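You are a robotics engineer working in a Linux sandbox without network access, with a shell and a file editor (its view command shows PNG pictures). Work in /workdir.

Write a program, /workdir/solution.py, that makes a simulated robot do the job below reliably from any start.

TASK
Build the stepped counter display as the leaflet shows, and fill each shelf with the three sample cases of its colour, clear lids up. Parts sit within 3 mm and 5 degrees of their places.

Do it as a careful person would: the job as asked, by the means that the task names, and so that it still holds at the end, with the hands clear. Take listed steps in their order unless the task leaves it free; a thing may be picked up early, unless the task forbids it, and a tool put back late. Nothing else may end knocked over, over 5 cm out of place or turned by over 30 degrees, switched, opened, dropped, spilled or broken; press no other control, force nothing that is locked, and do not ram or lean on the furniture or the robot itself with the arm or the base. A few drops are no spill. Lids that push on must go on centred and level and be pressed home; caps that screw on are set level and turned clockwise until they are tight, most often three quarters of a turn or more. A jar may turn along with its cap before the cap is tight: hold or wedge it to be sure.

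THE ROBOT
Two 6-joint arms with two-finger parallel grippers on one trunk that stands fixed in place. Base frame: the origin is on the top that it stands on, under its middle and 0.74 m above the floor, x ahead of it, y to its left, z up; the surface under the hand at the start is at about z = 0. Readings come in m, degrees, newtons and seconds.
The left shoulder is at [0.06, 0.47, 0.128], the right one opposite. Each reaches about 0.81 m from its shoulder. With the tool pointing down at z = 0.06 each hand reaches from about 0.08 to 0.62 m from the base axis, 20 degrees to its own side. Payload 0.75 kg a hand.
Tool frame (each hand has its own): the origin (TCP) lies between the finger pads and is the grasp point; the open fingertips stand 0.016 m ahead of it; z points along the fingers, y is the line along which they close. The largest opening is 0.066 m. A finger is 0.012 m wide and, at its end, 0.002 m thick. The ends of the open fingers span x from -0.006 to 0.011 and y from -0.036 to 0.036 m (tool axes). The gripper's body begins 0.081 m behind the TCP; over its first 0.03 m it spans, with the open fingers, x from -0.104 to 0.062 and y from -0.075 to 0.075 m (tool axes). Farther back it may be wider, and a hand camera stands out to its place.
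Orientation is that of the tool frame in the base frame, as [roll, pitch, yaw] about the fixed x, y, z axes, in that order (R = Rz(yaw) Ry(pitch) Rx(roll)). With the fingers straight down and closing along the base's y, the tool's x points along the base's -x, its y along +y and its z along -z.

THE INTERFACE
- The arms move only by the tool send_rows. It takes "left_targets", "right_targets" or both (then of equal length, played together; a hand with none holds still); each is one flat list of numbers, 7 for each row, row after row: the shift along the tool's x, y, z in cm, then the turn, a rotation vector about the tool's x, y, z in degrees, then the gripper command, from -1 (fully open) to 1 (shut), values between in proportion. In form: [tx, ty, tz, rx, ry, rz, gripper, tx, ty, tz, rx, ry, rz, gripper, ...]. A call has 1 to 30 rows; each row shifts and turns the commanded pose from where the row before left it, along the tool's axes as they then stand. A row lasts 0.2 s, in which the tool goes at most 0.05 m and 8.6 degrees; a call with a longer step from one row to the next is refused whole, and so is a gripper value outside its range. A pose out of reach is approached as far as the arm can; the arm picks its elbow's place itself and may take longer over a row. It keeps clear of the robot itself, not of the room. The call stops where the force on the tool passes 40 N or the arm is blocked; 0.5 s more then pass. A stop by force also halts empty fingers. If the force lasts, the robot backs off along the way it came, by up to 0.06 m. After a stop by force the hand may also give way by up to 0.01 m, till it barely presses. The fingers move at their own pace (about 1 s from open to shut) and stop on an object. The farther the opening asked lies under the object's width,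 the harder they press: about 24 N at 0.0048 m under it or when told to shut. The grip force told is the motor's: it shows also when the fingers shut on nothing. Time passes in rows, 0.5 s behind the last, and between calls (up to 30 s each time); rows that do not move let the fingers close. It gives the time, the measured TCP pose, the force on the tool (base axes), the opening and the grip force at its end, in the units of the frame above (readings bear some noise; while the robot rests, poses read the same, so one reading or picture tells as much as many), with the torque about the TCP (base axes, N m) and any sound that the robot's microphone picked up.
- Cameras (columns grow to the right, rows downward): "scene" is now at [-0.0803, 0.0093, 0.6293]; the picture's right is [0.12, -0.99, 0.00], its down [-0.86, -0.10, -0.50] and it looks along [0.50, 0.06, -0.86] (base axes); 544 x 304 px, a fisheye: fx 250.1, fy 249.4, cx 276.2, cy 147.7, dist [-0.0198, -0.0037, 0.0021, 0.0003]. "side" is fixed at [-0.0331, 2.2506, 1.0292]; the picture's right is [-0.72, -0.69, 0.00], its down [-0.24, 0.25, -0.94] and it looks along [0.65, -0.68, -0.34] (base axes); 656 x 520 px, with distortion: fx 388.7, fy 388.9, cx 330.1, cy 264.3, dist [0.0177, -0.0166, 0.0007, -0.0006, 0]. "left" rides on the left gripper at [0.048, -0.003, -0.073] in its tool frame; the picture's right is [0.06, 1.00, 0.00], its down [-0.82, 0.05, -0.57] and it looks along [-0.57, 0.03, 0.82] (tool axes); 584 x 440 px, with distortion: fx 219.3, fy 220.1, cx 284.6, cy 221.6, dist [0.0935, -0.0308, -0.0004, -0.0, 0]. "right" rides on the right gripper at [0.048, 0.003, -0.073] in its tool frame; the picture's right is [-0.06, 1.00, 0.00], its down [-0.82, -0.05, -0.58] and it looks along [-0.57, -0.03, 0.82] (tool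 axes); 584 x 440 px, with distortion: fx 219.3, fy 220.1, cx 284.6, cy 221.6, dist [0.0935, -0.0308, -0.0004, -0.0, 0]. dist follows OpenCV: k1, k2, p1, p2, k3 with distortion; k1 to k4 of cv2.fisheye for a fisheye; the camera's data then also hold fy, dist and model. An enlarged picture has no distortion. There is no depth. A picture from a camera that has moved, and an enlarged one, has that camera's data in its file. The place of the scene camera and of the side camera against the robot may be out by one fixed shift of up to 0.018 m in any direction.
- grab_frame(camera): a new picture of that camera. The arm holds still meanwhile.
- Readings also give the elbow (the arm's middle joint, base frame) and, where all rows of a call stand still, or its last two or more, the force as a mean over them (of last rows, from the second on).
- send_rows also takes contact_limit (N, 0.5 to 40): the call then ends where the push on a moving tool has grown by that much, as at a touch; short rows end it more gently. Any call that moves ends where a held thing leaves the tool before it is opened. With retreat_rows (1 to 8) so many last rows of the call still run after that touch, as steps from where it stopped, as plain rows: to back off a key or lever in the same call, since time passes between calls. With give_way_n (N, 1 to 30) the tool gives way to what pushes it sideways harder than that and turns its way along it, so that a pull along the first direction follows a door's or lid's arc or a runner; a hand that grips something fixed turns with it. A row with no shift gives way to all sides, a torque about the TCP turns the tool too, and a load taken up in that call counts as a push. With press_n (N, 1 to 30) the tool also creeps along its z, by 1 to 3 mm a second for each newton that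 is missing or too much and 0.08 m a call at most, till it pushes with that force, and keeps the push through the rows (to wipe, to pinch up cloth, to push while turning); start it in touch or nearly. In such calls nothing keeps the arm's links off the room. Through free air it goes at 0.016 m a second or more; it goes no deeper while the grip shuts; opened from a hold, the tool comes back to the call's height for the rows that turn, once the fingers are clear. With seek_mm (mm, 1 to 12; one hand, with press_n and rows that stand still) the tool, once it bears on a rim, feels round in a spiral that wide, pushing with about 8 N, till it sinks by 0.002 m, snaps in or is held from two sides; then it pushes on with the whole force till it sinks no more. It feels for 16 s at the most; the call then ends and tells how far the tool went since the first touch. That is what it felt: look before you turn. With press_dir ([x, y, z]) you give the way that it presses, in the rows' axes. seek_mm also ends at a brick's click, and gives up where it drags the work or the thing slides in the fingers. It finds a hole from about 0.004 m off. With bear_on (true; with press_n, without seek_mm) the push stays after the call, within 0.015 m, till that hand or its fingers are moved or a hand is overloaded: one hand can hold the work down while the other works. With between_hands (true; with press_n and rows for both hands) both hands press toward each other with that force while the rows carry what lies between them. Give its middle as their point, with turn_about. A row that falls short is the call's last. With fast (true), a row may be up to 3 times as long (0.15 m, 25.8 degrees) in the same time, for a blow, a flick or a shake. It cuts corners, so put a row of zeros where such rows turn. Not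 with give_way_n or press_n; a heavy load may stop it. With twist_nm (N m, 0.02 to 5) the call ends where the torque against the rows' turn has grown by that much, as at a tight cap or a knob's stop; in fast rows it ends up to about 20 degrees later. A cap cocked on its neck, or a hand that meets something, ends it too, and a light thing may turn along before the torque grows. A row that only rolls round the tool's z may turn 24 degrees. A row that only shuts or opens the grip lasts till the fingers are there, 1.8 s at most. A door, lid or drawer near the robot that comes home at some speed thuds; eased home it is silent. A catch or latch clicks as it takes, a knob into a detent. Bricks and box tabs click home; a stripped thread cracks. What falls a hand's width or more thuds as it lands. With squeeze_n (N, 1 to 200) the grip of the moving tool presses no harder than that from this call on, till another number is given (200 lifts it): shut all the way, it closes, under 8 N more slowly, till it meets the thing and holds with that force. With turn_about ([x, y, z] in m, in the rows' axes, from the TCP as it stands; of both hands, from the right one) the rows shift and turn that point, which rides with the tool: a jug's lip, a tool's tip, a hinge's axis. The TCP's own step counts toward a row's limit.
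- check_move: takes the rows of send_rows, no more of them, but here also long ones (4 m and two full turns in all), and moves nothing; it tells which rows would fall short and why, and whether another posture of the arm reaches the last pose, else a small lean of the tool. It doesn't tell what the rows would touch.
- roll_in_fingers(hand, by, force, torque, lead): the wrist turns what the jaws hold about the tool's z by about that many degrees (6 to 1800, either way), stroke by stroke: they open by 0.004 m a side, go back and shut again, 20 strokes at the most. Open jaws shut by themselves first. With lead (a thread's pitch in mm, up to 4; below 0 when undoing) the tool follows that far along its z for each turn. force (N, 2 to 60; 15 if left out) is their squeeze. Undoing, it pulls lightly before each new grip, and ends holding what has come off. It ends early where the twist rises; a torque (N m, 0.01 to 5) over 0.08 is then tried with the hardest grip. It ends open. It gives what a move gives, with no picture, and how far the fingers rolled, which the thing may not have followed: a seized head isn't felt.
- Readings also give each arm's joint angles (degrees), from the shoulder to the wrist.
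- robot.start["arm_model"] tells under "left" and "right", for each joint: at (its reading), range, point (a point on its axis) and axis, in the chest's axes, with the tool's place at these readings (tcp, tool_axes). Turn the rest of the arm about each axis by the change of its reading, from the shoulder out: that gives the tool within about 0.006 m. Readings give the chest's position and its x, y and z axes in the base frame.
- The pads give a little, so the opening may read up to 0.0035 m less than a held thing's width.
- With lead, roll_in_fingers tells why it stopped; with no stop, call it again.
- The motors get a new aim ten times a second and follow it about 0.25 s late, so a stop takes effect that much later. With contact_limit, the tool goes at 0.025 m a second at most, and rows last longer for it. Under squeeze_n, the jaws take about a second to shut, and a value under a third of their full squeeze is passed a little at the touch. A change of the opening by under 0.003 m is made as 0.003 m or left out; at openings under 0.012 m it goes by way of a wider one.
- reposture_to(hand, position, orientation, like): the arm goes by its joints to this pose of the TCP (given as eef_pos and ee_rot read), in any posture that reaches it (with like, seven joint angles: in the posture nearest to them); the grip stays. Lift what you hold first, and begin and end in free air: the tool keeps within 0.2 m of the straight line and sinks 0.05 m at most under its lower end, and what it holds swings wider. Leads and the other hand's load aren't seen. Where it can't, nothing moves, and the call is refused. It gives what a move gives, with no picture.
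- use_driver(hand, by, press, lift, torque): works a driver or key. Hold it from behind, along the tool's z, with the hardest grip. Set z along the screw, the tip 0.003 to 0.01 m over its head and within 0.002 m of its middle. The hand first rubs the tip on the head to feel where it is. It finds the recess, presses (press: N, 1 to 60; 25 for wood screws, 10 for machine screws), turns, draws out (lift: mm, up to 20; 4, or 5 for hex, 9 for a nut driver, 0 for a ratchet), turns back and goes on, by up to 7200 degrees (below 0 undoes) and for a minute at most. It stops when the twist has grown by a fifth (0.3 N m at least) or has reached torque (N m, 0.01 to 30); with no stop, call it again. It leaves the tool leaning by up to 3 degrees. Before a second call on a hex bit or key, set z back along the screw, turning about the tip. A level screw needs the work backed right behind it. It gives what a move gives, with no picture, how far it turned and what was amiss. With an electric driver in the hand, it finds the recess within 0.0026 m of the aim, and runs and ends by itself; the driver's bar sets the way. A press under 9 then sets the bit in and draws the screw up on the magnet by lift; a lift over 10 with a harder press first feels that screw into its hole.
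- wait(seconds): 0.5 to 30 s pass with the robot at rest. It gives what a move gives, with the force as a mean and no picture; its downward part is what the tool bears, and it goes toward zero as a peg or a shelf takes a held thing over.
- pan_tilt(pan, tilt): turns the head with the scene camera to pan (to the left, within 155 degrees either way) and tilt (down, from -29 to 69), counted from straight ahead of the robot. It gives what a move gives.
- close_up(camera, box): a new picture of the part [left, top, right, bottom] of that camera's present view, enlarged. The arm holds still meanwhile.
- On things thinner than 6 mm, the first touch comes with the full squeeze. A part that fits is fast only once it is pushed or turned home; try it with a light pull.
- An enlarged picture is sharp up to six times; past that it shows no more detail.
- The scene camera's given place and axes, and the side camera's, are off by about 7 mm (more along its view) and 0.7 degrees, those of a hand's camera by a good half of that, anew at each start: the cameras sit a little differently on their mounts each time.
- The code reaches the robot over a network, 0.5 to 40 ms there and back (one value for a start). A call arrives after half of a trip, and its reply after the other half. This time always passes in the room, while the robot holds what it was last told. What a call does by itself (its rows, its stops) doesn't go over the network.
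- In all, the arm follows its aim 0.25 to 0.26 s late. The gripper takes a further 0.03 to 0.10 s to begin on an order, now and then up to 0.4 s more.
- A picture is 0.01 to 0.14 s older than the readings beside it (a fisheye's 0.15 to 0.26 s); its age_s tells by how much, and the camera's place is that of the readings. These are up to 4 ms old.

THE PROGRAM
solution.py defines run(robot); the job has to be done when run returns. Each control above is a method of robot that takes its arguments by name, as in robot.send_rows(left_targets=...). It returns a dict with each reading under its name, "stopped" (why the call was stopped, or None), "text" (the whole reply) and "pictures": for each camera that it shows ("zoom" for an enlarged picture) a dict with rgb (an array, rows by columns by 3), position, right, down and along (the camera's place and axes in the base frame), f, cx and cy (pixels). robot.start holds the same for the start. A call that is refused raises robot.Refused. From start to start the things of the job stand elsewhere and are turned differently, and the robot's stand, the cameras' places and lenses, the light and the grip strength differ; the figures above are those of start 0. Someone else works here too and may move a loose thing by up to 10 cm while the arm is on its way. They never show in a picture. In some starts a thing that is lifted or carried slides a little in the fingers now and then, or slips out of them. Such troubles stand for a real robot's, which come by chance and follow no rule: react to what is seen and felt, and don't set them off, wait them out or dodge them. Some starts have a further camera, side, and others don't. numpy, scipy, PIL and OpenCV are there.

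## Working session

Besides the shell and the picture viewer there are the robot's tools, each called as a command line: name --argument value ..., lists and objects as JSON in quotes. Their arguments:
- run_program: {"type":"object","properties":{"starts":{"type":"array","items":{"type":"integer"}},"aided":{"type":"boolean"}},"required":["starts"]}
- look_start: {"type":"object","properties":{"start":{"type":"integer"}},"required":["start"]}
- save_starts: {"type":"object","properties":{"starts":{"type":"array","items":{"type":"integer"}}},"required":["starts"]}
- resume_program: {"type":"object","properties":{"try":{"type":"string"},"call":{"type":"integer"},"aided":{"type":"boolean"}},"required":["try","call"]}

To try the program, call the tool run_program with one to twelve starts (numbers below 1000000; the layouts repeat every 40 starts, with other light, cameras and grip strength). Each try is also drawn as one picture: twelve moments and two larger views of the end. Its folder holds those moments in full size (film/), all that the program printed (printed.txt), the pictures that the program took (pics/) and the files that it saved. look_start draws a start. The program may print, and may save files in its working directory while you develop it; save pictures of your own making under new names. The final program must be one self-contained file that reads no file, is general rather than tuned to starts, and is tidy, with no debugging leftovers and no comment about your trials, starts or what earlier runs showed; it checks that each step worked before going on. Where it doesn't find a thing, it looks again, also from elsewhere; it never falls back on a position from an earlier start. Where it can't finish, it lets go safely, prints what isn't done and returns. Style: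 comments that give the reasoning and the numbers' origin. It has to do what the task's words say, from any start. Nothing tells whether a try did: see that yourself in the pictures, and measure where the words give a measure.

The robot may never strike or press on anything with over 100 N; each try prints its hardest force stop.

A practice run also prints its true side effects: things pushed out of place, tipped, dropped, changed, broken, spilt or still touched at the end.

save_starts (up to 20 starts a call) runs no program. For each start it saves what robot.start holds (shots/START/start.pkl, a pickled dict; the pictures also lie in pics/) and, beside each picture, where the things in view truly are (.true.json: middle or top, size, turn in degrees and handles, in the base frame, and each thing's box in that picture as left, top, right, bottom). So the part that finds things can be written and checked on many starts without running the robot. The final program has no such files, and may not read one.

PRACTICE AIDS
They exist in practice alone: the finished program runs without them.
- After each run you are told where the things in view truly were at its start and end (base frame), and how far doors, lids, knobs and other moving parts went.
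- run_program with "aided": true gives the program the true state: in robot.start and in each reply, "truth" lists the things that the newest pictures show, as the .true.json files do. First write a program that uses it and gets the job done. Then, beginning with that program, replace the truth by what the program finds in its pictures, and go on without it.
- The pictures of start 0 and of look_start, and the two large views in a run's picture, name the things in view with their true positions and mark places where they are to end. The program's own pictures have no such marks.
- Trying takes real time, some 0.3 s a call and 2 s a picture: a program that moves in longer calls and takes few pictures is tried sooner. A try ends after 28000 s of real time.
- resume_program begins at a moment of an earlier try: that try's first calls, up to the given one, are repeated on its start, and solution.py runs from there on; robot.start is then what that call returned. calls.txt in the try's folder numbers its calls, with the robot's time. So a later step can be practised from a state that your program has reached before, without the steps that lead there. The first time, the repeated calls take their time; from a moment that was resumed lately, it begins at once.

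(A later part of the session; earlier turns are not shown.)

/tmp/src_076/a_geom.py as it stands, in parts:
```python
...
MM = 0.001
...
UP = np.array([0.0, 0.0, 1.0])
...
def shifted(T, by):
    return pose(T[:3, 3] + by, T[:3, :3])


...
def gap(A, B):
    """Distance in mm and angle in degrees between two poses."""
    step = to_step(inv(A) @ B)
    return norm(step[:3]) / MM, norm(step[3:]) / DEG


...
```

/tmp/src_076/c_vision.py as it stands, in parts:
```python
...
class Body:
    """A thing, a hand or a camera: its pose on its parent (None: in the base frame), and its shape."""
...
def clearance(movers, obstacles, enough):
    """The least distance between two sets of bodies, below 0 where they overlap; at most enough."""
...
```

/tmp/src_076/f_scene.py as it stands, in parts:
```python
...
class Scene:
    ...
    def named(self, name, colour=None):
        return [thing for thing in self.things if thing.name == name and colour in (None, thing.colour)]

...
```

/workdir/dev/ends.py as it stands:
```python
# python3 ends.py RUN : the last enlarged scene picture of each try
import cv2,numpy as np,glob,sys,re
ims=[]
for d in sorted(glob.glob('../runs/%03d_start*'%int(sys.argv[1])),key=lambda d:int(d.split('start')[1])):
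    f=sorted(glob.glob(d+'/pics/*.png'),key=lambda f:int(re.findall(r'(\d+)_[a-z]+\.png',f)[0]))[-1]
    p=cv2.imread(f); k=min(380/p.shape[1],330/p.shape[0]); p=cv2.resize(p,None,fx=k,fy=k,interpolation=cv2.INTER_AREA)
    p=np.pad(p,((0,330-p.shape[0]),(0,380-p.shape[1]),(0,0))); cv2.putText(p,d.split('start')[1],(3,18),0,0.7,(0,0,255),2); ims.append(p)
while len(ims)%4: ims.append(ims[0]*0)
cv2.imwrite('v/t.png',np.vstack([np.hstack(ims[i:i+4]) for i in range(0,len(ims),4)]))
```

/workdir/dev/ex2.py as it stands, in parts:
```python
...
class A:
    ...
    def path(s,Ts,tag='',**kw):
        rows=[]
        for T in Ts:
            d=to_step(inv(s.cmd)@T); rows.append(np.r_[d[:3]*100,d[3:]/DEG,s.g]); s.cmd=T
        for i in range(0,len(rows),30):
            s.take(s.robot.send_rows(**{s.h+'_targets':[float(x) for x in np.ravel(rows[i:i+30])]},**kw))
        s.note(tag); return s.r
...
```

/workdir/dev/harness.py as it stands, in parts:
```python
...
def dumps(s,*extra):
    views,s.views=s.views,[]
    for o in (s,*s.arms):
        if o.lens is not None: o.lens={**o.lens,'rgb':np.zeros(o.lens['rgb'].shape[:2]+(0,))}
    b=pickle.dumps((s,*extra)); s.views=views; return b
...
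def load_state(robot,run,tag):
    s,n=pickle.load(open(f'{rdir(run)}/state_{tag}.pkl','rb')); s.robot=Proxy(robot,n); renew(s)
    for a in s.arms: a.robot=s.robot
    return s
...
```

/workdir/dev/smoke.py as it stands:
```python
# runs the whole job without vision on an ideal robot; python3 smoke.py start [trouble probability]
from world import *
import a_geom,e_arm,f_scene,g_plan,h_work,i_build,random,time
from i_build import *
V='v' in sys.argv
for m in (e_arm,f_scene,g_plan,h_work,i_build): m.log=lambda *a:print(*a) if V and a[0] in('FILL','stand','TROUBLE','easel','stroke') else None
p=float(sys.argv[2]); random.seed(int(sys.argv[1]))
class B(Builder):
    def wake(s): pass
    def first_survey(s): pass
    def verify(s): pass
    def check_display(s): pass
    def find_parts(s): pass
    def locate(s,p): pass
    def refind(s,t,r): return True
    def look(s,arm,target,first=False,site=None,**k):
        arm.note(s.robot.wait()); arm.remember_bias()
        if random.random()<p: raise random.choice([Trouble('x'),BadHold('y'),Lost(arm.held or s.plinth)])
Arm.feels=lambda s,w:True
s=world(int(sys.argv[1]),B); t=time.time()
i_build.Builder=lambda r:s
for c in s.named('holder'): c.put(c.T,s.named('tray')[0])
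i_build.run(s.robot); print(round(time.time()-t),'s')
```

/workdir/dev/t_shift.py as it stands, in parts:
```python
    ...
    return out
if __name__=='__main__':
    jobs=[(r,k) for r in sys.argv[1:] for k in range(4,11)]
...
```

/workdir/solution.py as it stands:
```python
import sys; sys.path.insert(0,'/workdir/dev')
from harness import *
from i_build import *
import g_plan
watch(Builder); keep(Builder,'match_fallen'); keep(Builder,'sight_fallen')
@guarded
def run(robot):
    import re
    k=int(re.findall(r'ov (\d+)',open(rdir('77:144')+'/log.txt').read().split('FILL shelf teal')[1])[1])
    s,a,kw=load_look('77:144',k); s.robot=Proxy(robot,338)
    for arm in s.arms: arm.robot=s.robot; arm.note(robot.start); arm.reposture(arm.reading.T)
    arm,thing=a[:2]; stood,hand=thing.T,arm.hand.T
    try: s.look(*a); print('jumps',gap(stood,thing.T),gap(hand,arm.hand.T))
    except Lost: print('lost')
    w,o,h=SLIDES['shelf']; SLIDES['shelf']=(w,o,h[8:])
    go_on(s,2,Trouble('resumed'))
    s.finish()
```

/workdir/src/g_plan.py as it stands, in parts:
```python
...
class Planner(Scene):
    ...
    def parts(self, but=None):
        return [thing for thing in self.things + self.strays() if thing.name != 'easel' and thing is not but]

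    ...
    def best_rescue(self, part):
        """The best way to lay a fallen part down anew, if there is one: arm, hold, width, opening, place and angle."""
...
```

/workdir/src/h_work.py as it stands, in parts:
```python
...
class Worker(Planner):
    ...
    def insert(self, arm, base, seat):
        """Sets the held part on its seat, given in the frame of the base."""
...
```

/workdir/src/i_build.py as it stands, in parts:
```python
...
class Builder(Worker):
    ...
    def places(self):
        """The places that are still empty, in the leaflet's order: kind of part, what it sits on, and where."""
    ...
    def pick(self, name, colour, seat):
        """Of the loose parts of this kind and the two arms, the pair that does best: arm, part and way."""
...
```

resume_program --try "076_start144" --call 338

```text
start 144: the program ran to its end; ended at 476 s after 51 calls; force stops 0; side effects: none; picture: runs/078_start144/film.png
truly, at the start (base frame, m): display plinth middle [0.532, 0.02, 0.011], turned 102.0 degrees; stepped cheek middle [0.546, 0.203, 0.055], turned 93.0 degrees; stepped cheek middle [0.543, 0.251, 0.055], turned 93.0 degrees; display shelf middle [0.554, -0.306, 0.009], turned 81.0 degrees; sample case middle [0.536, 0.361, 0.013], turned 86.0 degrees; sample case middle [0.615, 0.305, 0.013], turned 86.0 degrees; sample case middle [0.42, 0.423, 0.013], turned -30.0 degrees; display shelf middle [0.481, -0.295, 0.009], turned 81.0 degrees; sample case middle [0.608, 0.425, 0.013], turned 96.0 degrees; sample case middle [0.465, 0.296, 0.013], turned 96.0 degrees; sample case middle [0.54, 0.301, 0.013], turned 101.0 degrees; display shelf middle [0.627, -0.317, 0.009], turned 81.0 degrees; sample case middle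 [0.461, 0.356, 0.013], turned 101.0 degrees; sample case middle [0.491, 0.413, 0.013], turned -68.0 degrees; sample case middle [0.611, 0.365, 0.013], turned 91.0 degrees; header sign middle [0.42, -0.286, 0.042], turned 81.0 degrees
truly, at the end (base frame, m): display plinth middle [0.439, 0.016, 0.011], turned -140.0 degrees; stepped cheek middle [0.506, 0.074, 0.06], turned -140.0 degrees; stepped cheek middle [0.372, -0.041, 0.06], turned -140.0 degrees; display shelf middle [0.401, 0.062, 0.038], turned -139.0 degrees; sample case middle [0.536, 0.361, 0.013], turned 86.0 degrees; sample case middle [0.615, 0.305, 0.013], turned 86.0 degrees; sample case middle [0.42, 0.423, 0.013], turned -30.0 degrees; display shelf middle [0.484, -0.283, 0.009], turned 81.0 degrees; sample case middle [0.608, 0.425, 0.013], turned 96.0 degrees; sample case middle [0.465, 0.296, 0.013], turned 96.0 degrees; sample case middle [0.54, 0.301, 0.013], turned 101.0 degrees; display shelf middle [0.628, -0.317, 0.009], turned 81.0 degrees; sample case middle [0.461, 0.356, 0.013], turned 101.0 degrees; sample case middle [0.491, 0.413, 0.013], turned -68.0 degrees; sample case middle [0.611, 0.365, 0.013], turned 91.0 degrees; header sign middle [0.42, -0.286, 0.042], turned 81.0 degrees
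jumps (np.float64(31.460198871495834), np.float64(2.6279068590792134)) (np.float64(1.962033178216979), np.float64(1.0265617280001285))
places left 12
```

```bash
cd /workdir/dev; ./lg 78 'FILL|stroke|TROUBLE|opening|at shelf|refind shelf|lower' 170; sed -i 's/go_on(s,2,/go_on(s,6,/; s/^    w,o,h=.*$//' ../solution.py
```

```text
refind shelf yellow q0.87 c1.00 [0.4 0.3 -0.1 0.0 0.0 0.4] 
refind shelf teal q0.78 c0.96 [-3.6 3.1 -0.0 0.0 0.0 2.8] 
FILL shelf pink [60.0 0.0 33.0] left 0.94 [399.3 62.7 32.9 0.1 0.1 130.8] [0.0 0.2 18.4 -119.3 119.3 15.7]
FILL shelf teal [8.0 0.0 55.0] right 0 [459.9 -278.4 4.0 0.0 0.0 171.8] False
stroke right [-21.0 -4.5 22.1 127.3 127.3 -0.0] 2 2
  lower
at shelf [-0.2 -0.1 -0.6 0.6 -0.5 -0.1]
opening 4.6
refind shelf teal q0.90 c0.97 [0.1 -0.3 -0.0 -0.0 0.0 -0.1] 
```

resume_program --try "076_start144" --call 338

```text
start 144: the program ran to its end; ended at 678 s after 241 calls; force stops 0; side effects: none; picture: runs/079_start144/film.png
truly, at the start (base frame, m): display plinth middle [0.532, 0.02, 0.011], turned 102.0 degrees; stepped cheek middle [0.546, 0.203, 0.055], turned 93.0 degrees; stepped cheek middle [0.543, 0.251, 0.055], turned 93.0 degrees; display shelf middle [0.554, -0.306, 0.009], turned 81.0 degrees; sample case middle [0.536, 0.361, 0.013], turned 86.0 degrees; sample case middle [0.615, 0.305, 0.013], turned 86.0 degrees; sample case middle [0.42, 0.423, 0.013], turned -30.0 degrees; display shelf middle [0.481, -0.295, 0.009], turned 81.0 degrees; sample case middle [0.608, 0.425, 0.013], turned 96.0 degrees; sample case middle [0.465, 0.296, 0.013], turned 96.0 degrees; sample case middle [0.54, 0.301, 0.013], turned 101.0 degrees; display shelf middle [0.627, -0.317, 0.009],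 turned 81.0 degrees; sample case middle [0.461, 0.356, 0.013], turned 101.0 degrees; sample case middle [0.491, 0.413, 0.013], turned -68.0 degrees; sample case middle [0.611, 0.365, 0.013], turned 91.0 degrees; header sign middle [0.42, -0.286, 0.042], turned 81.0 degrees
truly, at the end (base frame, m): display plinth middle [0.439, 0.016, 0.011], turned -140.0 degrees; stepped cheek middle [0.506, 0.073, 0.06], turned -140.0 degrees; stepped cheek middle [0.372, -0.041, 0.06], turned -140.0 degrees; display shelf middle [0.401, 0.062, 0.038], turned -139.0 degrees; sample case middle [0.361, 0.027, 0.046], turned 131.0 degrees; sample case middle [0.443, 0.097, 0.046], turned 41.0 degrees; sample case middle [0.42, 0.423, 0.013], turned -30.0 degrees; display shelf middle [0.434, 0.023, 0.06], turned 40.0 degrees; sample case middle [0.608, 0.425, 0.013], turned 96.0 degrees; sample case middle [0.465, 0.296, 0.013], turned 96.0 degrees; sample case middle [0.54, 0.301, 0.013], turned 101.0 degrees; display shelf middle [0.468, -0.017, 0.082], turned 40.0 degrees; sample case middle [0.461, 0.356, 0.013], turned 101.0 degrees; sample case middle [0.491, 0.413, 0.013], turned -68.0 degrees; sample case middle [0.611, 0.365, 0.013], turned 91.0 degrees; header sign middle [0.42, -0.286, 0.042], turned 81.0 degrees
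jumps (np.float64(29.528748066683143), np.float64(1.5927294006068538)) (np.float64(1.9728279974125322), np.float64(0.37422532804650244))
places left 8
```

```bash
cd /workdir/dev; cat > t_case.py <<'E'
import sys,time; sys.path.insert(0,'/workdir/dev')
from harness import *
from i_build import *
import a_geom, multiprocessing as mp
class R: start={}; Refused=Exception
def job(a):
    run,st=a; out=[]
    try: s=load_state(R(),run,st)
    except Exception as e: return []
    if not s.places(): return []
    name,colour,base,seat=s.places()[0]
    if name!='case' or any(x.held for x in s.arms): return []
    loose=[c for c in s.named('case',colour) if c.seat is None]
    if not loose or any(c.askew for c in loose) or len(loose)!=1: return []
    c=loose[0]; T0=c.T; rng=np.random.default_rng([int(run.split(':')[1]),st])
    for _ in range(5):
        T=T0; an=rng.uniform(0,6.283); d=np.array([np.cos(an),np.sin(an),0])
        for k in range(int(rng.uniform(30,100))):
            N=shifted(T,d*MM)
            if clearance([Body('g',c.shape,shifted(N,UP*MM))],s.parts(c),MM)<=0: break
            T=N
        c.local=T; s.tried=[]
        arm,part,(m,hold,op,_)=s.pick('case',colour,base.T@seat)
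        txt=f'{run} {st} {colour} moved {gap(T,T0)[0]:.0f} merit {m:.2f}'
        if not m:
            p=s.best_rescue(c); txt+=f' rescue {p[2]} {p[5]}' if p else ' STUCK'
            if not p: pickle.dump(dumps(s,c),open(f'stuck_{run.replace(":","_")}_{st}.pkl','wb'))
        out.append(txt)
    return out
if __name__=='__main__':
    jobs=[(r,k) for r in sys.argv[1:] for k in range(7,22)]
    with mp.Pool(2) as p:
        for o in p.imap(job,jobs):
            for l in o: print(l)
E
cd v; time python3 ../t_case.py 77:144 72:132 72:133 72:134 72:135 72:136 72:137 72:138 72:139 72:141 72:142 72:143 > /tmp/tc.txt; wc -l /tmp/tc.txt; grep -c rescue /tmp/tc.txt; grep -E "STUCK|rescue" /tmp/tc.txt
```

```text
180 /tmp/tc.txt
1
72:139 11 pink moved 19 merit 0.00 rescue (35, 40, 45) 0
real	0m14.590s
user	0m28.630s
sys	0m0.083s
```

```bash
cd /workdir/dev; python3 build.py; python3 smoke.py 6 0.03 2>&1 | tail -5; cd ..; cp solution.py /tmp/solution_080.py; grep -n "DBG\|log(" solution.py | head
```

```text
never read: ['run']
undefined: set()
2441 lines; longer than 130: []
Trying again: y
Trying again: y
Trying again: the plinth is not where it was
The display is built and filled.
13 s
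334:        self.log = np.log(self.rgb + 20)
```

run_program --starts '[172,173,174,175,176,177,178,179,180,181,182,184]'

```text
start 172: the program ran to its end; ended at 1146 s after 994 calls; force stops 0; side effects: none; picture: runs/080_start172/film.png
truly, at the start (base frame, m): display plinth middle [0.554, -0.078, 0.011], turned -110.0 degrees; stepped cheek middle [0.53, 0.137, 0.055], turned 90.0 degrees; stepped cheek middle [0.53, 0.185, 0.055], turned 90.0 degrees; display shelf middle [0.547, -0.365, 0.009], turned 95.0 degrees; sample case middle [0.521, 0.378, 0.013], turned 175.0 degrees; sample case middle [0.595, 0.293, 0.013], turned 78.0 degrees; sample case middle [0.44, 0.367, 0.013], turned -69.0 degrees; display shelf middle [0.473, -0.371, 0.009], turned 95.0 degrees; sample case middle [0.605, 0.355, 0.013], turned 93.0 degrees; sample case middle [0.455, 0.235, 0.013], turned 93.0 degrees; sample case middle [0.608, 0.235, 0.013], turned 0.0 degrees; display shelf middle [0.621, -0.359, 0.009], turned 95.0 degrees; sample case middle [0.455, 0.295, 0.013], turned 98.0 degrees; sample case middle [0.365, 0.279, 0.009], turned 119.0 degrees; sample case middle [0.516, 0.311, 0.013], turned -14.0 degrees; header sign middle [0.412, -0.376, 0.042], turned 95.0 degrees
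truly, at the end (base frame, m): display plinth middle [0.441, -0.04, 0.011], turned 39.0 degrees; stepped cheek middle [0.373, -0.096, 0.06], turned -141.0 degrees; stepped cheek middle [0.51, 0.014, 0.06], turned -141.0 degrees; display shelf middle [0.404, 0.006, 0.038], turned -142.0 degrees; sample case middle [0.447, 0.039, 0.046], turned -141.0 degrees; sample case middle [0.404, 0.006, 0.046], turned 129.0 degrees; sample case middle [0.362, -0.027, 0.046], turned 38.0 degrees; display shelf middle [0.437, -0.035, 0.06], turned 39.0 degrees; sample case middle [0.479, -0.002, 0.068], turned 129.0 degrees; sample case middle [0.437, -0.035, 0.068], turned -141.0 degrees; sample case middle [0.395, -0.069, 0.068], turned -51.0 degrees; display shelf middle [0.469, -0.076, 0.082], turned 39.0 degrees; sample case middle [0.51, -0.042, 0.09], turned 129.0 degrees; sample case middle [0.427, -0.11, 0.09], turned 39.0 degrees; sample case middle [0.468, -0.076, 0.09], turned 39.0 degrees; header sign middle [0.49, -0.101, 0.119], turned 39.0 degrees
Trying again: the right arm stopped: stopped in row 1 (right hand): the held thing left the tool; the commanded pose is now the measured one
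Trying again: the shelf is not where it was
The display is built and filled.

start 173: the program ran to its end; ended at 1038 s after 955 calls; force stops 0; side effects: none; picture: runs/080_start173/film.png
truly, at the start (base frame, m): display plinth middle [0.52, 0.037, 0.011], turned 82.0 degrees; stepped cheek middle [0.521, 0.204, 0.055], turned 90.0 degrees; stepped cheek middle [0.521, 0.252, 0.055], turned 90.0 degrees; display shelf middle [0.54, -0.243, 0.009], turned 98.0 degrees; sample case middle [0.522, 0.362, 0.013], turned 83.0 degrees; sample case middle [0.597, 0.301, 0.013], turned 83.0 degrees; sample case middle [0.408, 0.365, 0.013], turned 40.0 degrees; display shelf middle [0.467, -0.254, 0.009], turned 98.0 degrees; sample case middle [0.579, 0.422, 0.013], turned -3.0 degrees; sample case middle [0.408, 0.299, 0.013], turned 92.0 degrees; sample case middle [0.522, 0.302, 0.013], turned 98.0 degrees; display shelf middle [0.613, -0.232, 0.009], turned 98.0 degrees; sample case middle [0.467, 0.335, 0.013], turned 92.0 degrees; sample case middle [0.485, 0.414, 0.013], turned -86.0 degrees; sample case middle [0.597, 0.361, 0.013], turned 88.0 degrees; header sign middle [0.405, -0.263, 0.042], turned 98.0 degrees
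truly, at the end (base frame, m): display plinth middle [0.461, 0.021, 0.011], turned -131.0 degrees; stepped cheek middle [0.404, -0.046, 0.06], turned -131.0 degrees; stepped cheek middle [0.519, 0.087, 0.06], turned -131.0 degrees; display shelf middle [0.417, 0.059, 0.038], turned 49.0 degrees; sample case middle [0.452, 0.1, 0.046], turned 139.0 degrees; sample case middle [0.381, 0.018, 0.046], turned 139.0 degrees; sample case middle [0.417, 0.059, 0.046], turned 140.0 degrees; display shelf middle [0.456, 0.025, 0.06], turned -131.0 degrees; sample case middle [0.422, -0.015, 0.068], turned 49.0 degrees; sample case middle [0.491, 0.066, 0.068], turned 49.0 degrees; sample case middle [0.456, 0.025, 0.068], turned 139.0 degrees; display shelf middle [0.495, -0.009, 0.082], turned 49.0 degrees; sample case middle [0.46, -0.051, 0.09], turned 139.0 degrees; sample case middle [0.531, 0.032, 0.09], turned -41.0 degrees; sample case middle [0.495, -0.01, 0.09], turned 139.0 degrees; header sign middle [0.52, -0.03, 0.119], turned 49.0 degrees
Trying again: the plinth has been moved
The display is built and filled.

start 174: the program ran to its end; ended at 1065 s after 1003 calls; force stops 0; side effects: none; picture: runs/080_start174/film.png
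truly, at the start (base frame, m): display plinth middle [0.577, -0.034, 0.011], turned -91.0 degrees; stepped cheek middle [0.53, 0.137, 0.055], turned 90.0 degrees; stepped cheek middle [0.53, 0.185, 0.055], turned 90.0 degrees; display shelf middle [0.56, -0.34, 0.009], turned 96.0 degrees; sample case middle [0.53, 0.295, 0.013], turned 83.0 degrees; sample case middle [0.616, 0.235, 0.013], turned 146.0 degrees; sample case middle [0.46, 0.374, 0.013], turned -143.0 degrees; display shelf middle [0.487, -0.347, 0.009], turned 96.0 degrees; sample case middle [0.475, 0.309, 0.013], turned -10.0 degrees; sample case middle [0.589, 0.299, 0.013], turned -43.0 degrees; sample case middle [0.53, 0.235, 0.013], turned 98.0 degrees; display shelf middle [0.634, -0.332, 0.009], turned 96.0 degrees; sample case middle [0.362, 0.261, 0.009], turned 99.0 degrees; sample case middle [0.363, 0.369, 0.009], turned 112.0 degrees; sample case middle [0.603, 0.369, 0.013], turned 113.0 degrees; header sign middle [0.425, -0.354, 0.042], turned 96.0 degrees
truly, at the end (base frame, m): display plinth middle [0.451, -0.037, 0.011], turned 31.0 degrees; stepped cheek middle [0.375, -0.082, 0.06], turned -149.0 degrees; stepped cheek middle [0.527, 0.008, 0.06], turned -149.0 degrees; display shelf middle [0.421, 0.014, 0.038], turned -149.0 degrees; sample case middle [0.375, -0.014, 0.046], turned 31.0 degrees; sample case middle [0.422, 0.014, 0.046], turned 121.0 degrees; sample case middle [0.468, 0.041, 0.046], turned -149.0 degrees; display shelf middle [0.447, -0.031, 0.06], turned -149.0 degrees; sample case middle [0.401, -0.059, 0.068], turned 31.0 degrees; sample case middle [0.493, -0.003, 0.068], turned -59.0 degrees; sample case middle [0.447, -0.031, 0.068], turned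 121.0 degrees; display shelf middle [0.474, -0.075, 0.082], turned 31.0 degrees; sample case middle [0.521, -0.048, 0.09], turned -149.0 degrees; sample case middle [0.428, -0.104, 0.09], turned 31.0 degrees; sample case middle [0.475, -0.076, 0.09], turned 121.0 degrees; header sign middle [0.491, -0.103, 0.119], turned 31.0 degrees
The display is built and filled.

start 175: the program ran to its end; ended at 1121 s after 1054 calls; force stops 0; side effects: none; picture: runs/080_start175/film.png
truly, at the start (base frame, m): display plinth middle [0.513, -0.042, 0.011], turned 73.0 degrees; stepped cheek middle [0.53, 0.137, 0.055], turned 90.0 degrees; stepped cheek middle [0.53, 0.185, 0.055], turned 90.0 degrees; display shelf middle [0.555, -0.342, 0.009], turned 84.0 degrees; sample case middle [0.53, 0.295, 0.013], turned 83.0 degrees; sample case middle [0.605, 0.235, 0.013], turned 83.0 degrees; sample case middle [0.363, 0.249, 0.009], turned 43.0 degrees; display shelf middle [0.481, -0.334, 0.009], turned 84.0 degrees; sample case middle [0.36, 0.315, 0.009], turned 157.0 degrees; sample case middle [0.455, 0.235, 0.013], turned 93.0 degrees; sample case middle [0.53, 0.235, 0.013], turned 98.0 degrees; display shelf middle [0.629, -0.35, 0.009], turned 84.0 degrees; sample case middle [0.455, 0.295, 0.013], turned 98.0 degrees; sample case middle [0.538, 0.376, 0.013], turned -2.0 degrees; sample case middle [0.605, 0.295, 0.013], turned 88.0 degrees; header sign middle [0.42, -0.327, 0.042], turned 84.0 degrees
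truly, at the end (base frame, m): display plinth middle [0.437, -0.043, 0.011], turned -150.0 degrees; stepped cheek middle [0.361, -0.087, 0.06], turned -150.0 degrees; stepped cheek middle [0.513, 0.001, 0.06], turned -150.0 degrees; display shelf middle [0.407, 0.008, 0.038], turned 30.0 degrees; sample case middle [0.455, 0.036, 0.046], turned 120.0 degrees; sample case middle [0.361, -0.019, 0.046], turned 30.0 degrees; sample case middle [0.407, 0.008, 0.046], turned 30.0 degrees; display shelf middle [0.434, -0.037, 0.06], turned -150.0 degrees; sample case middle [0.434, -0.037, 0.068], turned 30.0 degrees; sample case middle [0.481, -0.01, 0.068], turned -150.0 degrees; sample case middle [0.387, -0.063, 0.068], turned 121.0 degrees; display shelf middle [0.46, -0.081, 0.082], turned 30.0 degrees; sample case middle [0.413, -0.108, 0.09], turned 120.0 degrees; sample case middle [0.506, -0.055, 0.09], turned 30.0 degrees; sample case middle [0.46, -0.081, 0.09], turned 121.0 degrees; header sign middle [0.475, -0.11, 0.119], turned -150.0 degrees
Trying again: the shelf is not where it was
The display is built and filled.

start 176: the program ran to its end; ended at 1104 s after 1014 calls; force stops 0; side effects: none; picture: runs/080_start176/film.png
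truly, at the start (base frame, m): display plinth middle [0.563, -0.059, 0.011], turned 169.0 degrees; stepped cheek middle [0.53, 0.137, 0.055], turned 90.0 degrees; stepped cheek middle [0.53, 0.185, 0.055], turned 90.0 degrees; display shelf middle [0.527, -0.35, 0.009], turned 78.0 degrees; sample case middle [0.546, 0.297, 0.013], turned -89.0 degrees; sample case middle [0.605, 0.235, 0.013], turned 83.0 degrees; sample case middle [0.47, 0.343, 0.013], turned 104.0 degrees; display shelf middle [0.454, -0.335, 0.009], turned 78.0 degrees; sample case middle [0.36, 0.324, 0.009], turned -150.0 degrees; sample case middle [0.455, 0.235, 0.013], turned 93.0 degrees; sample case middle [0.53, 0.235, 0.013], turned 98.0 degrees; display shelf middle [0.599, -0.365, 0.009], turned 78.0 degrees; sample case middle [0.612, 0.375, 0.013], turned -29.0 degrees; sample case middle [0.53, 0.355, 0.013], turned 88.0 degrees; sample case middle [0.605, 0.295, 0.013], turned 88.0 degrees; header sign middle [0.394, -0.322, 0.042], turned 78.0 degrees
truly, at the end (base frame, m): display plinth middle [0.446, -0.044, 0.011], turned 41.0 degrees; stepped cheek middle [0.379, -0.102, 0.06], turned -139.0 degrees; stepped cheek middle [0.512, 0.014, 0.06], turned -139.0 degrees; display shelf middle [0.406, 0.001, 0.038], turned -139.0 degrees; sample case middle [0.365, -0.034, 0.046], turned -49.0 degrees; sample case middle [0.407, 0.001, 0.046], turned 41.0 degrees; sample case middle [0.447, 0.036, 0.046], turned -139.0 degrees; display shelf middle [0.441, -0.038, 0.06], turned -139.0 degrees; sample case middle [0.481, -0.002, 0.068], turned -49.0 degrees; sample case middle [0.4, -0.074, 0.068], turned -139.0 degrees; sample case middle [0.441, -0.038, 0.068], turned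 132.0 degrees; display shelf middle [0.475, -0.077, 0.082], turned -139.0 degrees; sample case middle [0.516, -0.041, 0.09], turned -139.0 degrees; sample case middle [0.435, -0.113, 0.09], turned 131.0 degrees; sample case middle [0.474, -0.077, 0.09], turned 131.0 degrees; header sign middle [0.496, -0.101, 0.119], turned -139.0 degrees
The display is built and filled.

start 177: the program ran to its end; ended at 1071 s after 978 calls; force stops 0; side effects: none; picture: runs/080_start177/film.png
truly, at the start (base frame, m): display plinth middle [0.544, -0.079, 0.011], turned 148.0 degrees; stepped cheek middle [0.53, 0.137, 0.055], turned 90.0 degrees; stepped cheek middle [0.53, 0.185, 0.055], turned 90.0 degrees; display shelf middle [0.552, -0.372, 0.009], turned 82.0 degrees; sample case middle [0.53, 0.295, 0.013], turned 83.0 degrees; sample case middle [0.605, 0.235, 0.013], turned 83.0 degrees; sample case middle [0.476, 0.374, 0.013], turned 106.0 degrees; display shelf middle [0.479, -0.362, 0.009], turned 82.0 degrees; sample case middle [0.61, 0.377, 0.013], turned -76.0 degrees; sample case middle [0.455, 0.235, 0.013], turned 93.0 degrees; sample case middle [0.428, 0.297, 0.013], turned -21.0 degrees; display shelf middle [0.626, -0.382, 0.009], turned 82.0 degrees; sample case middle [0.364, 0.257, 0.009], turned 131.0 degrees; sample case middle [0.53, 0.355, 0.013], turned 88.0 degrees; sample case middle [0.605, 0.295, 0.013], turned 88.0 degrees; header sign middle [0.418, -0.353, 0.042], turned 82.0 degrees
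truly, at the end (base frame, m): display plinth middle [0.438, -0.046, 0.011], turned 39.0 degrees; stepped cheek middle [0.37, -0.101, 0.06], turned -141.0 degrees; stepped cheek middle [0.507, 0.009, 0.06], turned -141.0 degrees; display shelf middle [0.401, 0.0, 0.038], turned -141.0 degrees; sample case middle [0.359, -0.033, 0.046], turned 129.0 degrees; sample case middle [0.401, 0.0, 0.046], turned 39.0 degrees; sample case middle [0.443, 0.034, 0.046], turned 129.0 degrees; display shelf middle [0.433, -0.041, 0.06], turned -141.0 degrees; sample case middle [0.476, -0.007, 0.068], turned -51.0 degrees; sample case middle [0.433, -0.04, 0.068], turned 129.0 degrees; sample case middle [0.392, -0.074, 0.068], turned 39.0 degrees; display shelf middle [0.466, -0.081, 0.082], turned -141.0 degrees; sample case middle [0.424, -0.115, 0.09], turned 39.0 degrees; sample case middle [0.509, -0.047, 0.09], turned 129.0 degrees; sample case middle [0.467, -0.081, 0.09], turned 129.0 degrees; header sign middle [0.487, -0.106, 0.119], turned -141.0 degrees
The display is built and filled.

start 178: the program ran to its end; ended at 1187 s after 1068 calls; force stops 0; side effects: none; picture: runs/080_start178/film.png
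truly, at the start (base frame, m): display plinth middle [0.51, -0.041, 0.011], turned 159.0 degrees; stepped cheek middle [0.53, 0.137, 0.055], turned 90.0 degrees; stepped cheek middle [0.53, 0.185, 0.055], turned 90.0 degrees; display shelf middle [0.57, -0.35, 0.009], turned 76.0 degrees; sample case middle [0.543, 0.272, 0.013], turned 140.0 degrees; sample case middle [0.605, 0.235, 0.013], turned 83.0 degrees; sample case middle [0.474, 0.349, 0.013], turned 34.0 degrees; display shelf middle [0.498, -0.331, 0.009], turned 76.0 degrees; sample case middle [0.605, 0.355, 0.013], turned 93.0 degrees; sample case middle [0.42, 0.221, 0.013], turned 177.0 degrees; sample case middle [0.367, 0.353, 0.009], turned 67.0 degrees; display shelf middle [0.641, -0.368, 0.009], turned 76.0 degrees; sample case middle [0.414, 0.293, 0.013], turned 83.0 degrees; sample case middle [0.53, 0.355, 0.013], turned 88.0 degrees; sample case middle [0.605, 0.295, 0.013], turned 88.0 degrees; header sign middle [0.438, -0.316, 0.042], turned 76.0 degrees
truly, at the end (base frame, m): display plinth middle [0.455, -0.039, 0.011], turned 40.0 degrees; stepped cheek middle [0.388, -0.097, 0.06], turned -140.0 degrees; stepped cheek middle [0.523, 0.018, 0.06], turned -140.0 degrees; display shelf middle [0.417, 0.006, 0.038], turned -139.0 degrees; sample case middle [0.377, -0.029, 0.046], turned -139.0 degrees; sample case middle [0.417, 0.006, 0.046], turned 41.0 degrees; sample case middle [0.458, 0.04, 0.046], turned 130.0 degrees; display shelf middle [0.45, -0.034, 0.06], turned -139.0 degrees; sample case middle [0.49, 0.001, 0.068], turned 40.0 degrees; sample case middle [0.41, -0.069, 0.068], turned 130.0 degrees; sample case middle [0.45, -0.034, 0.068], turned 40.0 degrees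; display shelf middle [0.484, -0.073, 0.082], turned 41.0 degrees; sample case middle [0.484, -0.074, 0.09], turned 41.0 degrees; sample case middle [0.443, -0.109, 0.09], turned 130.0 degrees; sample case middle [0.525, -0.038, 0.09], turned 131.0 degrees; header sign middle [0.506, -0.097, 0.119], turned -140.0 degrees
Trying again: something lies under the case
The display is built and filled.

start 179: the program ran to its end; ended at 1159 s after 1027 calls; force stops 0; side effects: none; picture: runs/080_start179/film.png
truly, at the start (base frame, m): display plinth middle [0.5, -0.035, 0.011], turned 90.0 degrees; stepped cheek middle [0.543, 0.129, 0.055], turned 91.0 degrees; stepped cheek middle [0.542, 0.177, 0.055], turned 91.0 degrees; display shelf middle [0.566, -0.286, 0.009], turned 86.0 degrees; sample case middle [0.361, 0.23, 0.009], turned -145.0 degrees; sample case middle [0.616, 0.229, 0.013], turned 84.0 degrees; sample case middle [0.446, 0.311, 0.013], turned 14.0 degrees; display shelf middle [0.492, -0.281, 0.009], turned 86.0 degrees; sample case middle [0.613, 0.349, 0.013], turned 94.0 degrees; sample case middle [0.466, 0.225, 0.013], turned 94.0 degrees; sample case middle [0.541, 0.227, 0.013], turned 99.0 degrees; display shelf middle [0.64, -0.292, 0.009], turned 86.0 degrees; sample case middle [0.368, 0.334, 0.009], turned -9.0 degrees; sample case middle [0.538, 0.347, 0.013], turned 89.0 degrees; sample case middle [0.615, 0.289, 0.013], turned 89.0 degrees; header sign middle [0.431, -0.276, 0.042], turned 86.0 degrees
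truly, at the end (base frame, m): display plinth middle [0.43, -0.041, 0.011], turned -151.0 degrees; stepped cheek middle [0.353, -0.084, 0.06], turned -151.0 degrees; stepped cheek middle [0.507, 0.001, 0.06], turned -151.0 degrees; display shelf middle [0.401, 0.01, 0.038], turned 29.0 degrees; sample case middle [0.45, 0.036, 0.046], turned -61.0 degrees; sample case middle [0.402, 0.01, 0.046], turned 29.0 degrees; sample case middle [0.354, -0.016, 0.046], turned 119.0 degrees; display shelf middle [0.427, -0.035, 0.06], turned 29.0 degrees; sample case middle [0.38, -0.061, 0.068], turned 119.0 degrees; sample case middle [0.475, -0.009, 0.068], turned -151.0 degrees; sample case middle [0.427, -0.036, 0.068], turned 119.0 degrees; display shelf middle [0.452, -0.081, 0.082], turned 29.0 degrees; sample case middle [0.452, -0.081, 0.09], turned -151.0 degrees; sample case middle [0.405, -0.107, 0.09], turned 119.0 degrees; sample case middle [0.499, -0.055, 0.09], turned 119.0 degrees; header sign middle [0.468, -0.109, 0.119], turned -151.0 degrees
Trying again: the plinth has been moved
The display is built and filled.

start 180: the program ran to its end; ended at 1024 s after 959 calls; force stops 0; side effects: none; picture: runs/080_start180/film.png
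truly, at the start (base frame, m): display plinth middle [0.568, -0.064, 0.011], turned -88.0 degrees; stepped cheek middle [0.53, 0.144, 0.055], turned 89.0 degrees; stepped cheek middle [0.531, 0.192, 0.055], turned 89.0 degrees; display shelf middle [0.54, -0.331, 0.009], turned 85.0 degrees; sample case middle [0.533, 0.302, 0.013], turned 82.0 degrees; sample case middle [0.607, 0.24, 0.013], turned 82.0 degrees; sample case middle [0.459, 0.363, 0.013], turned 82.0 degrees; display shelf middle [0.466, -0.325, 0.009], turned 85.0 degrees; sample case middle [0.609, 0.36, 0.013], turned 92.0 degrees; sample case middle [0.457, 0.243, 0.013], turned 92.0 degrees; sample case middle [0.532, 0.242, 0.013], turned 97.0 degrees; display shelf middle [0.613, -0.337, 0.009], turned 85.0 degrees; sample case middle [0.458, 0.303, 0.013], turned 97.0 degrees; sample case middle [0.518, 0.354, 0.013], turned 86.0 degrees; sample case middle [0.593, 0.31, 0.013], turned 7.0 degrees; header sign middle [0.404, -0.32, 0.042], turned 85.0 degrees
truly, at the end (base frame, m): display plinth middle [0.46, -0.039, 0.011], turned 41.0 degrees; stepped cheek middle [0.394, -0.098, 0.06], turned -138.0 degrees; stepped cheek middle [0.526, 0.019, 0.06], turned -138.0 degrees; display shelf middle [0.421, 0.005, 0.038], turned -139.0 degrees; sample case middle [0.381, -0.03, 0.046], turned 132.0 degrees; sample case middle [0.421, 0.005, 0.046], turned 41.0 degrees; sample case middle [0.462, 0.041, 0.046], turned 131.0 degrees; display shelf middle [0.455, -0.034, 0.06], turned -138.0 degrees; sample case middle [0.415, -0.07, 0.068], turned 131.0 degrees; sample case middle [0.496, 0.002, 0.068], turned -138.0 degrees; sample case middle [0.455, -0.035, 0.068], turned 132.0 degrees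; display shelf middle [0.49, -0.072, 0.082], turned 42.0 degrees; sample case middle [0.53, -0.037, 0.09], turned 131.0 degrees; sample case middle [0.449, -0.109, 0.09], turned 131.0 degrees; sample case middle [0.49, -0.073, 0.09], turned 42.0 degrees; header sign middle [0.511, -0.097, 0.119], turned -138.0 degrees
The display is built and filled.

start 181: the program ran to its end; ended at 1102 s after 985 calls; force stops 0; side effects: none; picture: runs/080_start181/film.png
truly, at the start (base frame, m): display plinth middle [0.57, -0.081, 0.011], turned -21.0 degrees; stepped cheek middle [0.53, 0.137, 0.055], turned 90.0 degrees; stepped cheek middle [0.53, 0.185, 0.055], turned 90.0 degrees; display shelf middle [0.542, -0.376, 0.009], turned 85.0 degrees; sample case middle [0.513, 0.298, 0.013], turned -5.0 degrees; sample case middle [0.605, 0.235, 0.013], turned 83.0 degrees; sample case middle [0.366, 0.356, 0.009], turned 159.0 degrees; display shelf middle [0.468, -0.369, 0.009], turned 85.0 degrees; sample case middle [0.447, 0.239, 0.013], turned 108.0 degrees; sample case middle [0.366, 0.288, 0.009], turned 33.0 degrees; sample case middle [0.53, 0.235, 0.013], turned 98.0 degrees; display shelf middle [0.615, -0.383, 0.009], turned 85.0 degrees; sample case middle [0.455, 0.295, 0.013], turned 98.0 degrees; sample case middle [0.53, 0.355, 0.013], turned 88.0 degrees; sample case middle [0.605, 0.295, 0.013], turned 88.0 degrees; header sign middle [0.406, -0.363, 0.042], turned 85.0 degrees
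truly, at the end (base frame, m): display plinth middle [0.437, -0.039, 0.011], turned -149.0 degrees; stepped cheek middle [0.513, 0.006, 0.06], turned -149.0 degrees; stepped cheek middle [0.363, -0.085, 0.06], turned -149.0 degrees; display shelf middle [0.407, 0.012, 0.038], turned -149.0 degrees; sample case middle [0.361, -0.017, 0.046], turned 31.0 degrees; sample case middle [0.408, 0.011, 0.046], turned 32.0 degrees; sample case middle [0.454, 0.039, 0.046], turned 122.0 degrees; display shelf middle [0.434, -0.033, 0.06], turned -149.0 degrees; sample case middle [0.389, -0.061, 0.068], turned 121.0 degrees; sample case middle [0.481, -0.005, 0.068], turned -58.0 degrees; sample case middle [0.434, -0.034, 0.068], turned 122.0 degrees; display shelf middle [0.461, -0.078, 0.082], turned -149.0 degrees; sample case middle [0.416, -0.106, 0.09], turned 121.0 degrees; sample case middle [0.507, -0.05, 0.09], turned 122.0 degrees; sample case middle [0.461, -0.078, 0.09], turned 121.0 degrees; header sign middle [0.478, -0.105, 0.119], turned -149.0 degrees
The display is built and filled.

start 182: the program ran to its end; ended at 1157 s after 1057 calls; force stops 0; side effects: none; picture: runs/080_start182/film.png
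truly, at the start (base frame, m): display plinth middle [0.508, -0.047, 0.011], turned 86.0 degrees; stepped cheek middle [0.534, 0.141, 0.055], turned 90.0 degrees; stepped cheek middle [0.534, 0.189, 0.055], turned 90.0 degrees; display shelf middle [0.541, -0.338, 0.009], turned 86.0 degrees; sample case middle [0.534, 0.299, 0.013], turned 83.0 degrees; sample case middle [0.609, 0.239, 0.013], turned 83.0 degrees; sample case middle [0.459, 0.359, 0.013], turned 83.0 degrees; display shelf middle [0.468, -0.333, 0.009], turned 86.0 degrees; sample case middle [0.609, 0.359, 0.013], turned 93.0 degrees; sample case middle [0.439, 0.238, 0.013], turned -163.0 degrees; sample case middle [0.361, 0.296, 0.009], turned 123.0 degrees; display shelf middle [0.615, -0.343, 0.009], turned 86.0 degrees; sample case middle [0.442, 0.303, 0.013], turned 3.0 degrees; sample case middle [0.534, 0.359, 0.013], turned 88.0 degrees; sample case middle [0.609, 0.299, 0.013], turned 88.0 degrees; header sign middle [0.406, -0.329, 0.042], turned 86.0 degrees
truly, at the end (base frame, m): display plinth middle [0.439, -0.026, 0.011], turned -160.0 degrees; stepped cheek middle [0.522, 0.003, 0.06], turned -160.0 degrees; stepped cheek middle [0.356, -0.056, 0.06], turned -160.0 degrees; display shelf middle [0.419, 0.029, 0.038], turned 20.0 degrees; sample case middle [0.369, 0.01, 0.046], turned 110.0 degrees; sample case middle [0.42, 0.029, 0.046], turned 20.0 degrees; sample case middle [0.47, 0.048, 0.046], turned 110.0 degrees; display shelf middle [0.437, -0.019, 0.06], turned -160.0 degrees; sample case middle [0.387, -0.038, 0.068], turned 110.0 degrees; sample case middle [0.488, -0.001, 0.068], turned -70.0 degrees; sample case middle [0.437, -0.019, 0.068], turned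 -161.0 degrees; display shelf middle [0.455, -0.068, 0.082], turned 20.0 degrees; sample case middle [0.404, -0.087, 0.09], turned 20.0 degrees; sample case middle [0.506, -0.051, 0.09], turned 110.0 degrees; sample case middle [0.454, -0.069, 0.09], turned 110.0 degrees; header sign middle [0.465, -0.099, 0.119], turned -160.0 degrees
Trying again: the case is not where it was
The display is built and filled.

start 184: the program ran to its end; ended at 999 s after 923 calls; force stops 0; side effects: none; picture: runs/080_start184/film.png
truly, at the start (base frame, m): display plinth middle [0.532, 0.02, 0.011], turned 102.0 degrees; stepped cheek middle [0.546, 0.203, 0.055], turned 93.0 degrees; stepped cheek middle [0.543, 0.251, 0.055], turned 93.0 degrees; display shelf middle [0.554, -0.306, 0.009], turned 81.0 degrees; sample case middle [0.536, 0.361, 0.013], turned 86.0 degrees; sample case middle [0.615, 0.305, 0.013], turned 86.0 degrees; sample case middle [0.42, 0.423, 0.013], turned -30.0 degrees; display shelf middle [0.481, -0.295, 0.009], turned 81.0 degrees; sample case middle [0.608, 0.425, 0.013], turned 96.0 degrees; sample case middle [0.465, 0.296, 0.013], turned 96.0 degrees; sample case middle [0.54, 0.301, 0.013], turned 101.0 degrees; display shelf middle [0.627, -0.317, 0.009], turned 81.0 degrees; sample case middle [0.461, 0.356, 0.013], turned 101.0 degrees; sample case middle [0.491, 0.413, 0.013], turned -68.0 degrees; sample case middle [0.611, 0.365, 0.013], turned 91.0 degrees; header sign middle [0.42, -0.286, 0.042], turned 81.0 degrees
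truly, at the end (base frame, m): display plinth middle [0.438, 0.021, 0.011], turned -140.0 degrees; stepped cheek middle [0.371, -0.036, 0.06], turned -140.0 degrees; stepped cheek middle [0.507, 0.077, 0.06], turned -140.0 degrees; display shelf middle [0.401, 0.066, 0.038], turned -140.0 degrees; sample case middle [0.443, 0.1, 0.046], turned 40.0 degrees; sample case middle [0.36, 0.032, 0.046], turned 40.0 degrees; sample case middle [0.402, 0.066, 0.046], turned -50.0 degrees; display shelf middle [0.434, 0.026, 0.06], turned -140.0 degrees; sample case middle [0.477, 0.06, 0.068], turned 130.0 degrees; sample case middle [0.393, -0.009, 0.068], turned 130.0 degrees; sample case middle [0.435, 0.026, 0.068], turned 129.0 degrees; display shelf middle [0.467, -0.014, 0.082], turned 40.0 degrees; sample case middle [0.51, 0.021, 0.09], turned 129.0 degrees; sample case middle [0.426, -0.048, 0.09], turned -50.0 degrees; sample case middle [0.468, -0.014, 0.09], turned 130.0 degrees; header sign middle [0.489, -0.039, 0.119], turned -140.0 degrees
Trying again: the case has been moved
The display is built and filled.
```

```bash
cd /workdir/dev; python3 ends.py 80; cp v/t.png v/ends80.png; for s in 173 179; do echo $s; awk '{printf "%s ", substr($4,1,1) substr($4,6,1)} NR%50==0{print " <",NR}' ../runs/080_start$s/calls.txt | head -7; done
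```

```text
173
rt sr rt sr sr w c_ sr w c_ sr w c_ sr w c_ sr w c_ sr sr w c_ sr w c_ sr w c_ sr w c_ sr w c_ sr pi w gf c_ c_ c_ c_ c_ c_ c_ sr w c_ sr  < 50
sr w c_ sr c_ c_ c_ c_ c_ c_ c_ c_ c_ sr w c_ sr sr w c_ w sr w sr sr sr c_ c_ c_ c_ c_ c_ c_ c_ c_ c_ c_ c_ c_ c_ c_ c_ c_ c_ sr w c_ sr sr sr  < 100
sr sr w c_ sr sr sr sr sr sr sr sr sr sr sr sr sr sr sr sr sr sr c_ sr w c_ sr w c_ sr sr sr sr sr sr sr sr w c_ c_ c_ sr sr w c_ c_ c_ sr sr sr  < 150
sr sr sr sr sr sr sr sr sr w c_ c_ c_ sr sr sr w c_ c_ c_ sr w c_ sr sr w c_ sr sr sr sr sr sr sr sr sr w c_ c_ c_ sr sr w c_ c_ c_ sr sr sr sr  < 200
sr sr sr sr sr sr sr sr sr w c_ c_ c_ sr sr sr w c_ c_ c_ sr c_ c_ c_ c_ c_ c_ c_ c_ c_ sr sr w c_ sr sr sr sr sr w c_ sr sr sr sr sr sr sr sr sr  < 250
sr sr sr sr sr c_ sr w c_ sr w c_ sr sr sr sr sr sr sr sr sr sr sr sr sr sr sr sr c_ sr sr w c_ sr sr w c_ sr sr sr sr sr sr sr sr w c_ c_ c_ sr  < 300
sr sr sr sr w c_ c_ c_ sr sr sr sr sr sr sr sr sr sr sr sr sr sr sr w c_ c_ c_ sr sr sr sr sr w c_ c_ c_ sr sr sr sr sr sr sr sr sr sr sr sr sr w  < 350
179
rt sr rt sr sr w c_ sr w c_ sr w c_ sr w c_ sr w c_ sr sr w c_ sr w c_ sr w c_ sr w c_ sr w c_ sr pi w gf c_ c_ c_ c_ c_ c_ c_ c_ c_ sr w  < 50
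c_ sr sr w c_ sr c_ c_ c_ c_ c_ c_ c_ c_ c_ sr sr sr sr sr sr sr sr sr sr sr c_ sr sr sr sr sr sr sr sr sr sr sr c_ sr sr w c_ sr w c_ w w sr sr  < 100
sr sr sr c_ c_ c_ c_ c_ c_ c_ c_ c_ c_ c_ c_ c_ c_ c_ c_ c_ c_ sr w c_ sr w c_ sr sr sr sr sr sr sr sr sr sr sr sr sr sr sr c_ sr w c_ sr w c_ sr  < 150
sr sr sr sr sr sr sr sr sr sr c_ sr w c_ sr w c_ sr sr sr sr sr sr sr w c_ c_ c_ sr w c_ c_ c_ sr sr sr sr sr sr sr sr sr sr sr sr sr sr sr w c_  < 200
c_ c_ sr sr sr w c_ c_ c_ sr w c_ sr sr sr w c_ sr sr sr sr sr sr sr w c_ c_ c_ sr sr sr w c_ c_ c_ sr sr sr sr sr sr sr sr sr sr sr sr sr w c_  < 250
c_ c_ sr sr sr w c_ c_ c_ sr sr c_ c_ c_ c_ c_ c_ c_ c_ sr w c_ sr w c_ sr sr sr sr sr sr sr sr sr sr sr sr sr sr c_ sr w c_ sr sr sr sr w c_ sr  < 300
sr sr sr sr sr sr sr sr sr sr sr sr sr sr c_ sr sr w c_ sr sr w c_ sr sr sr sr sr sr sr sr sr w c_ c_ c_ sr w c_ c_ c_ sr sr sr sr sr sr sr sr sr  < 350
```

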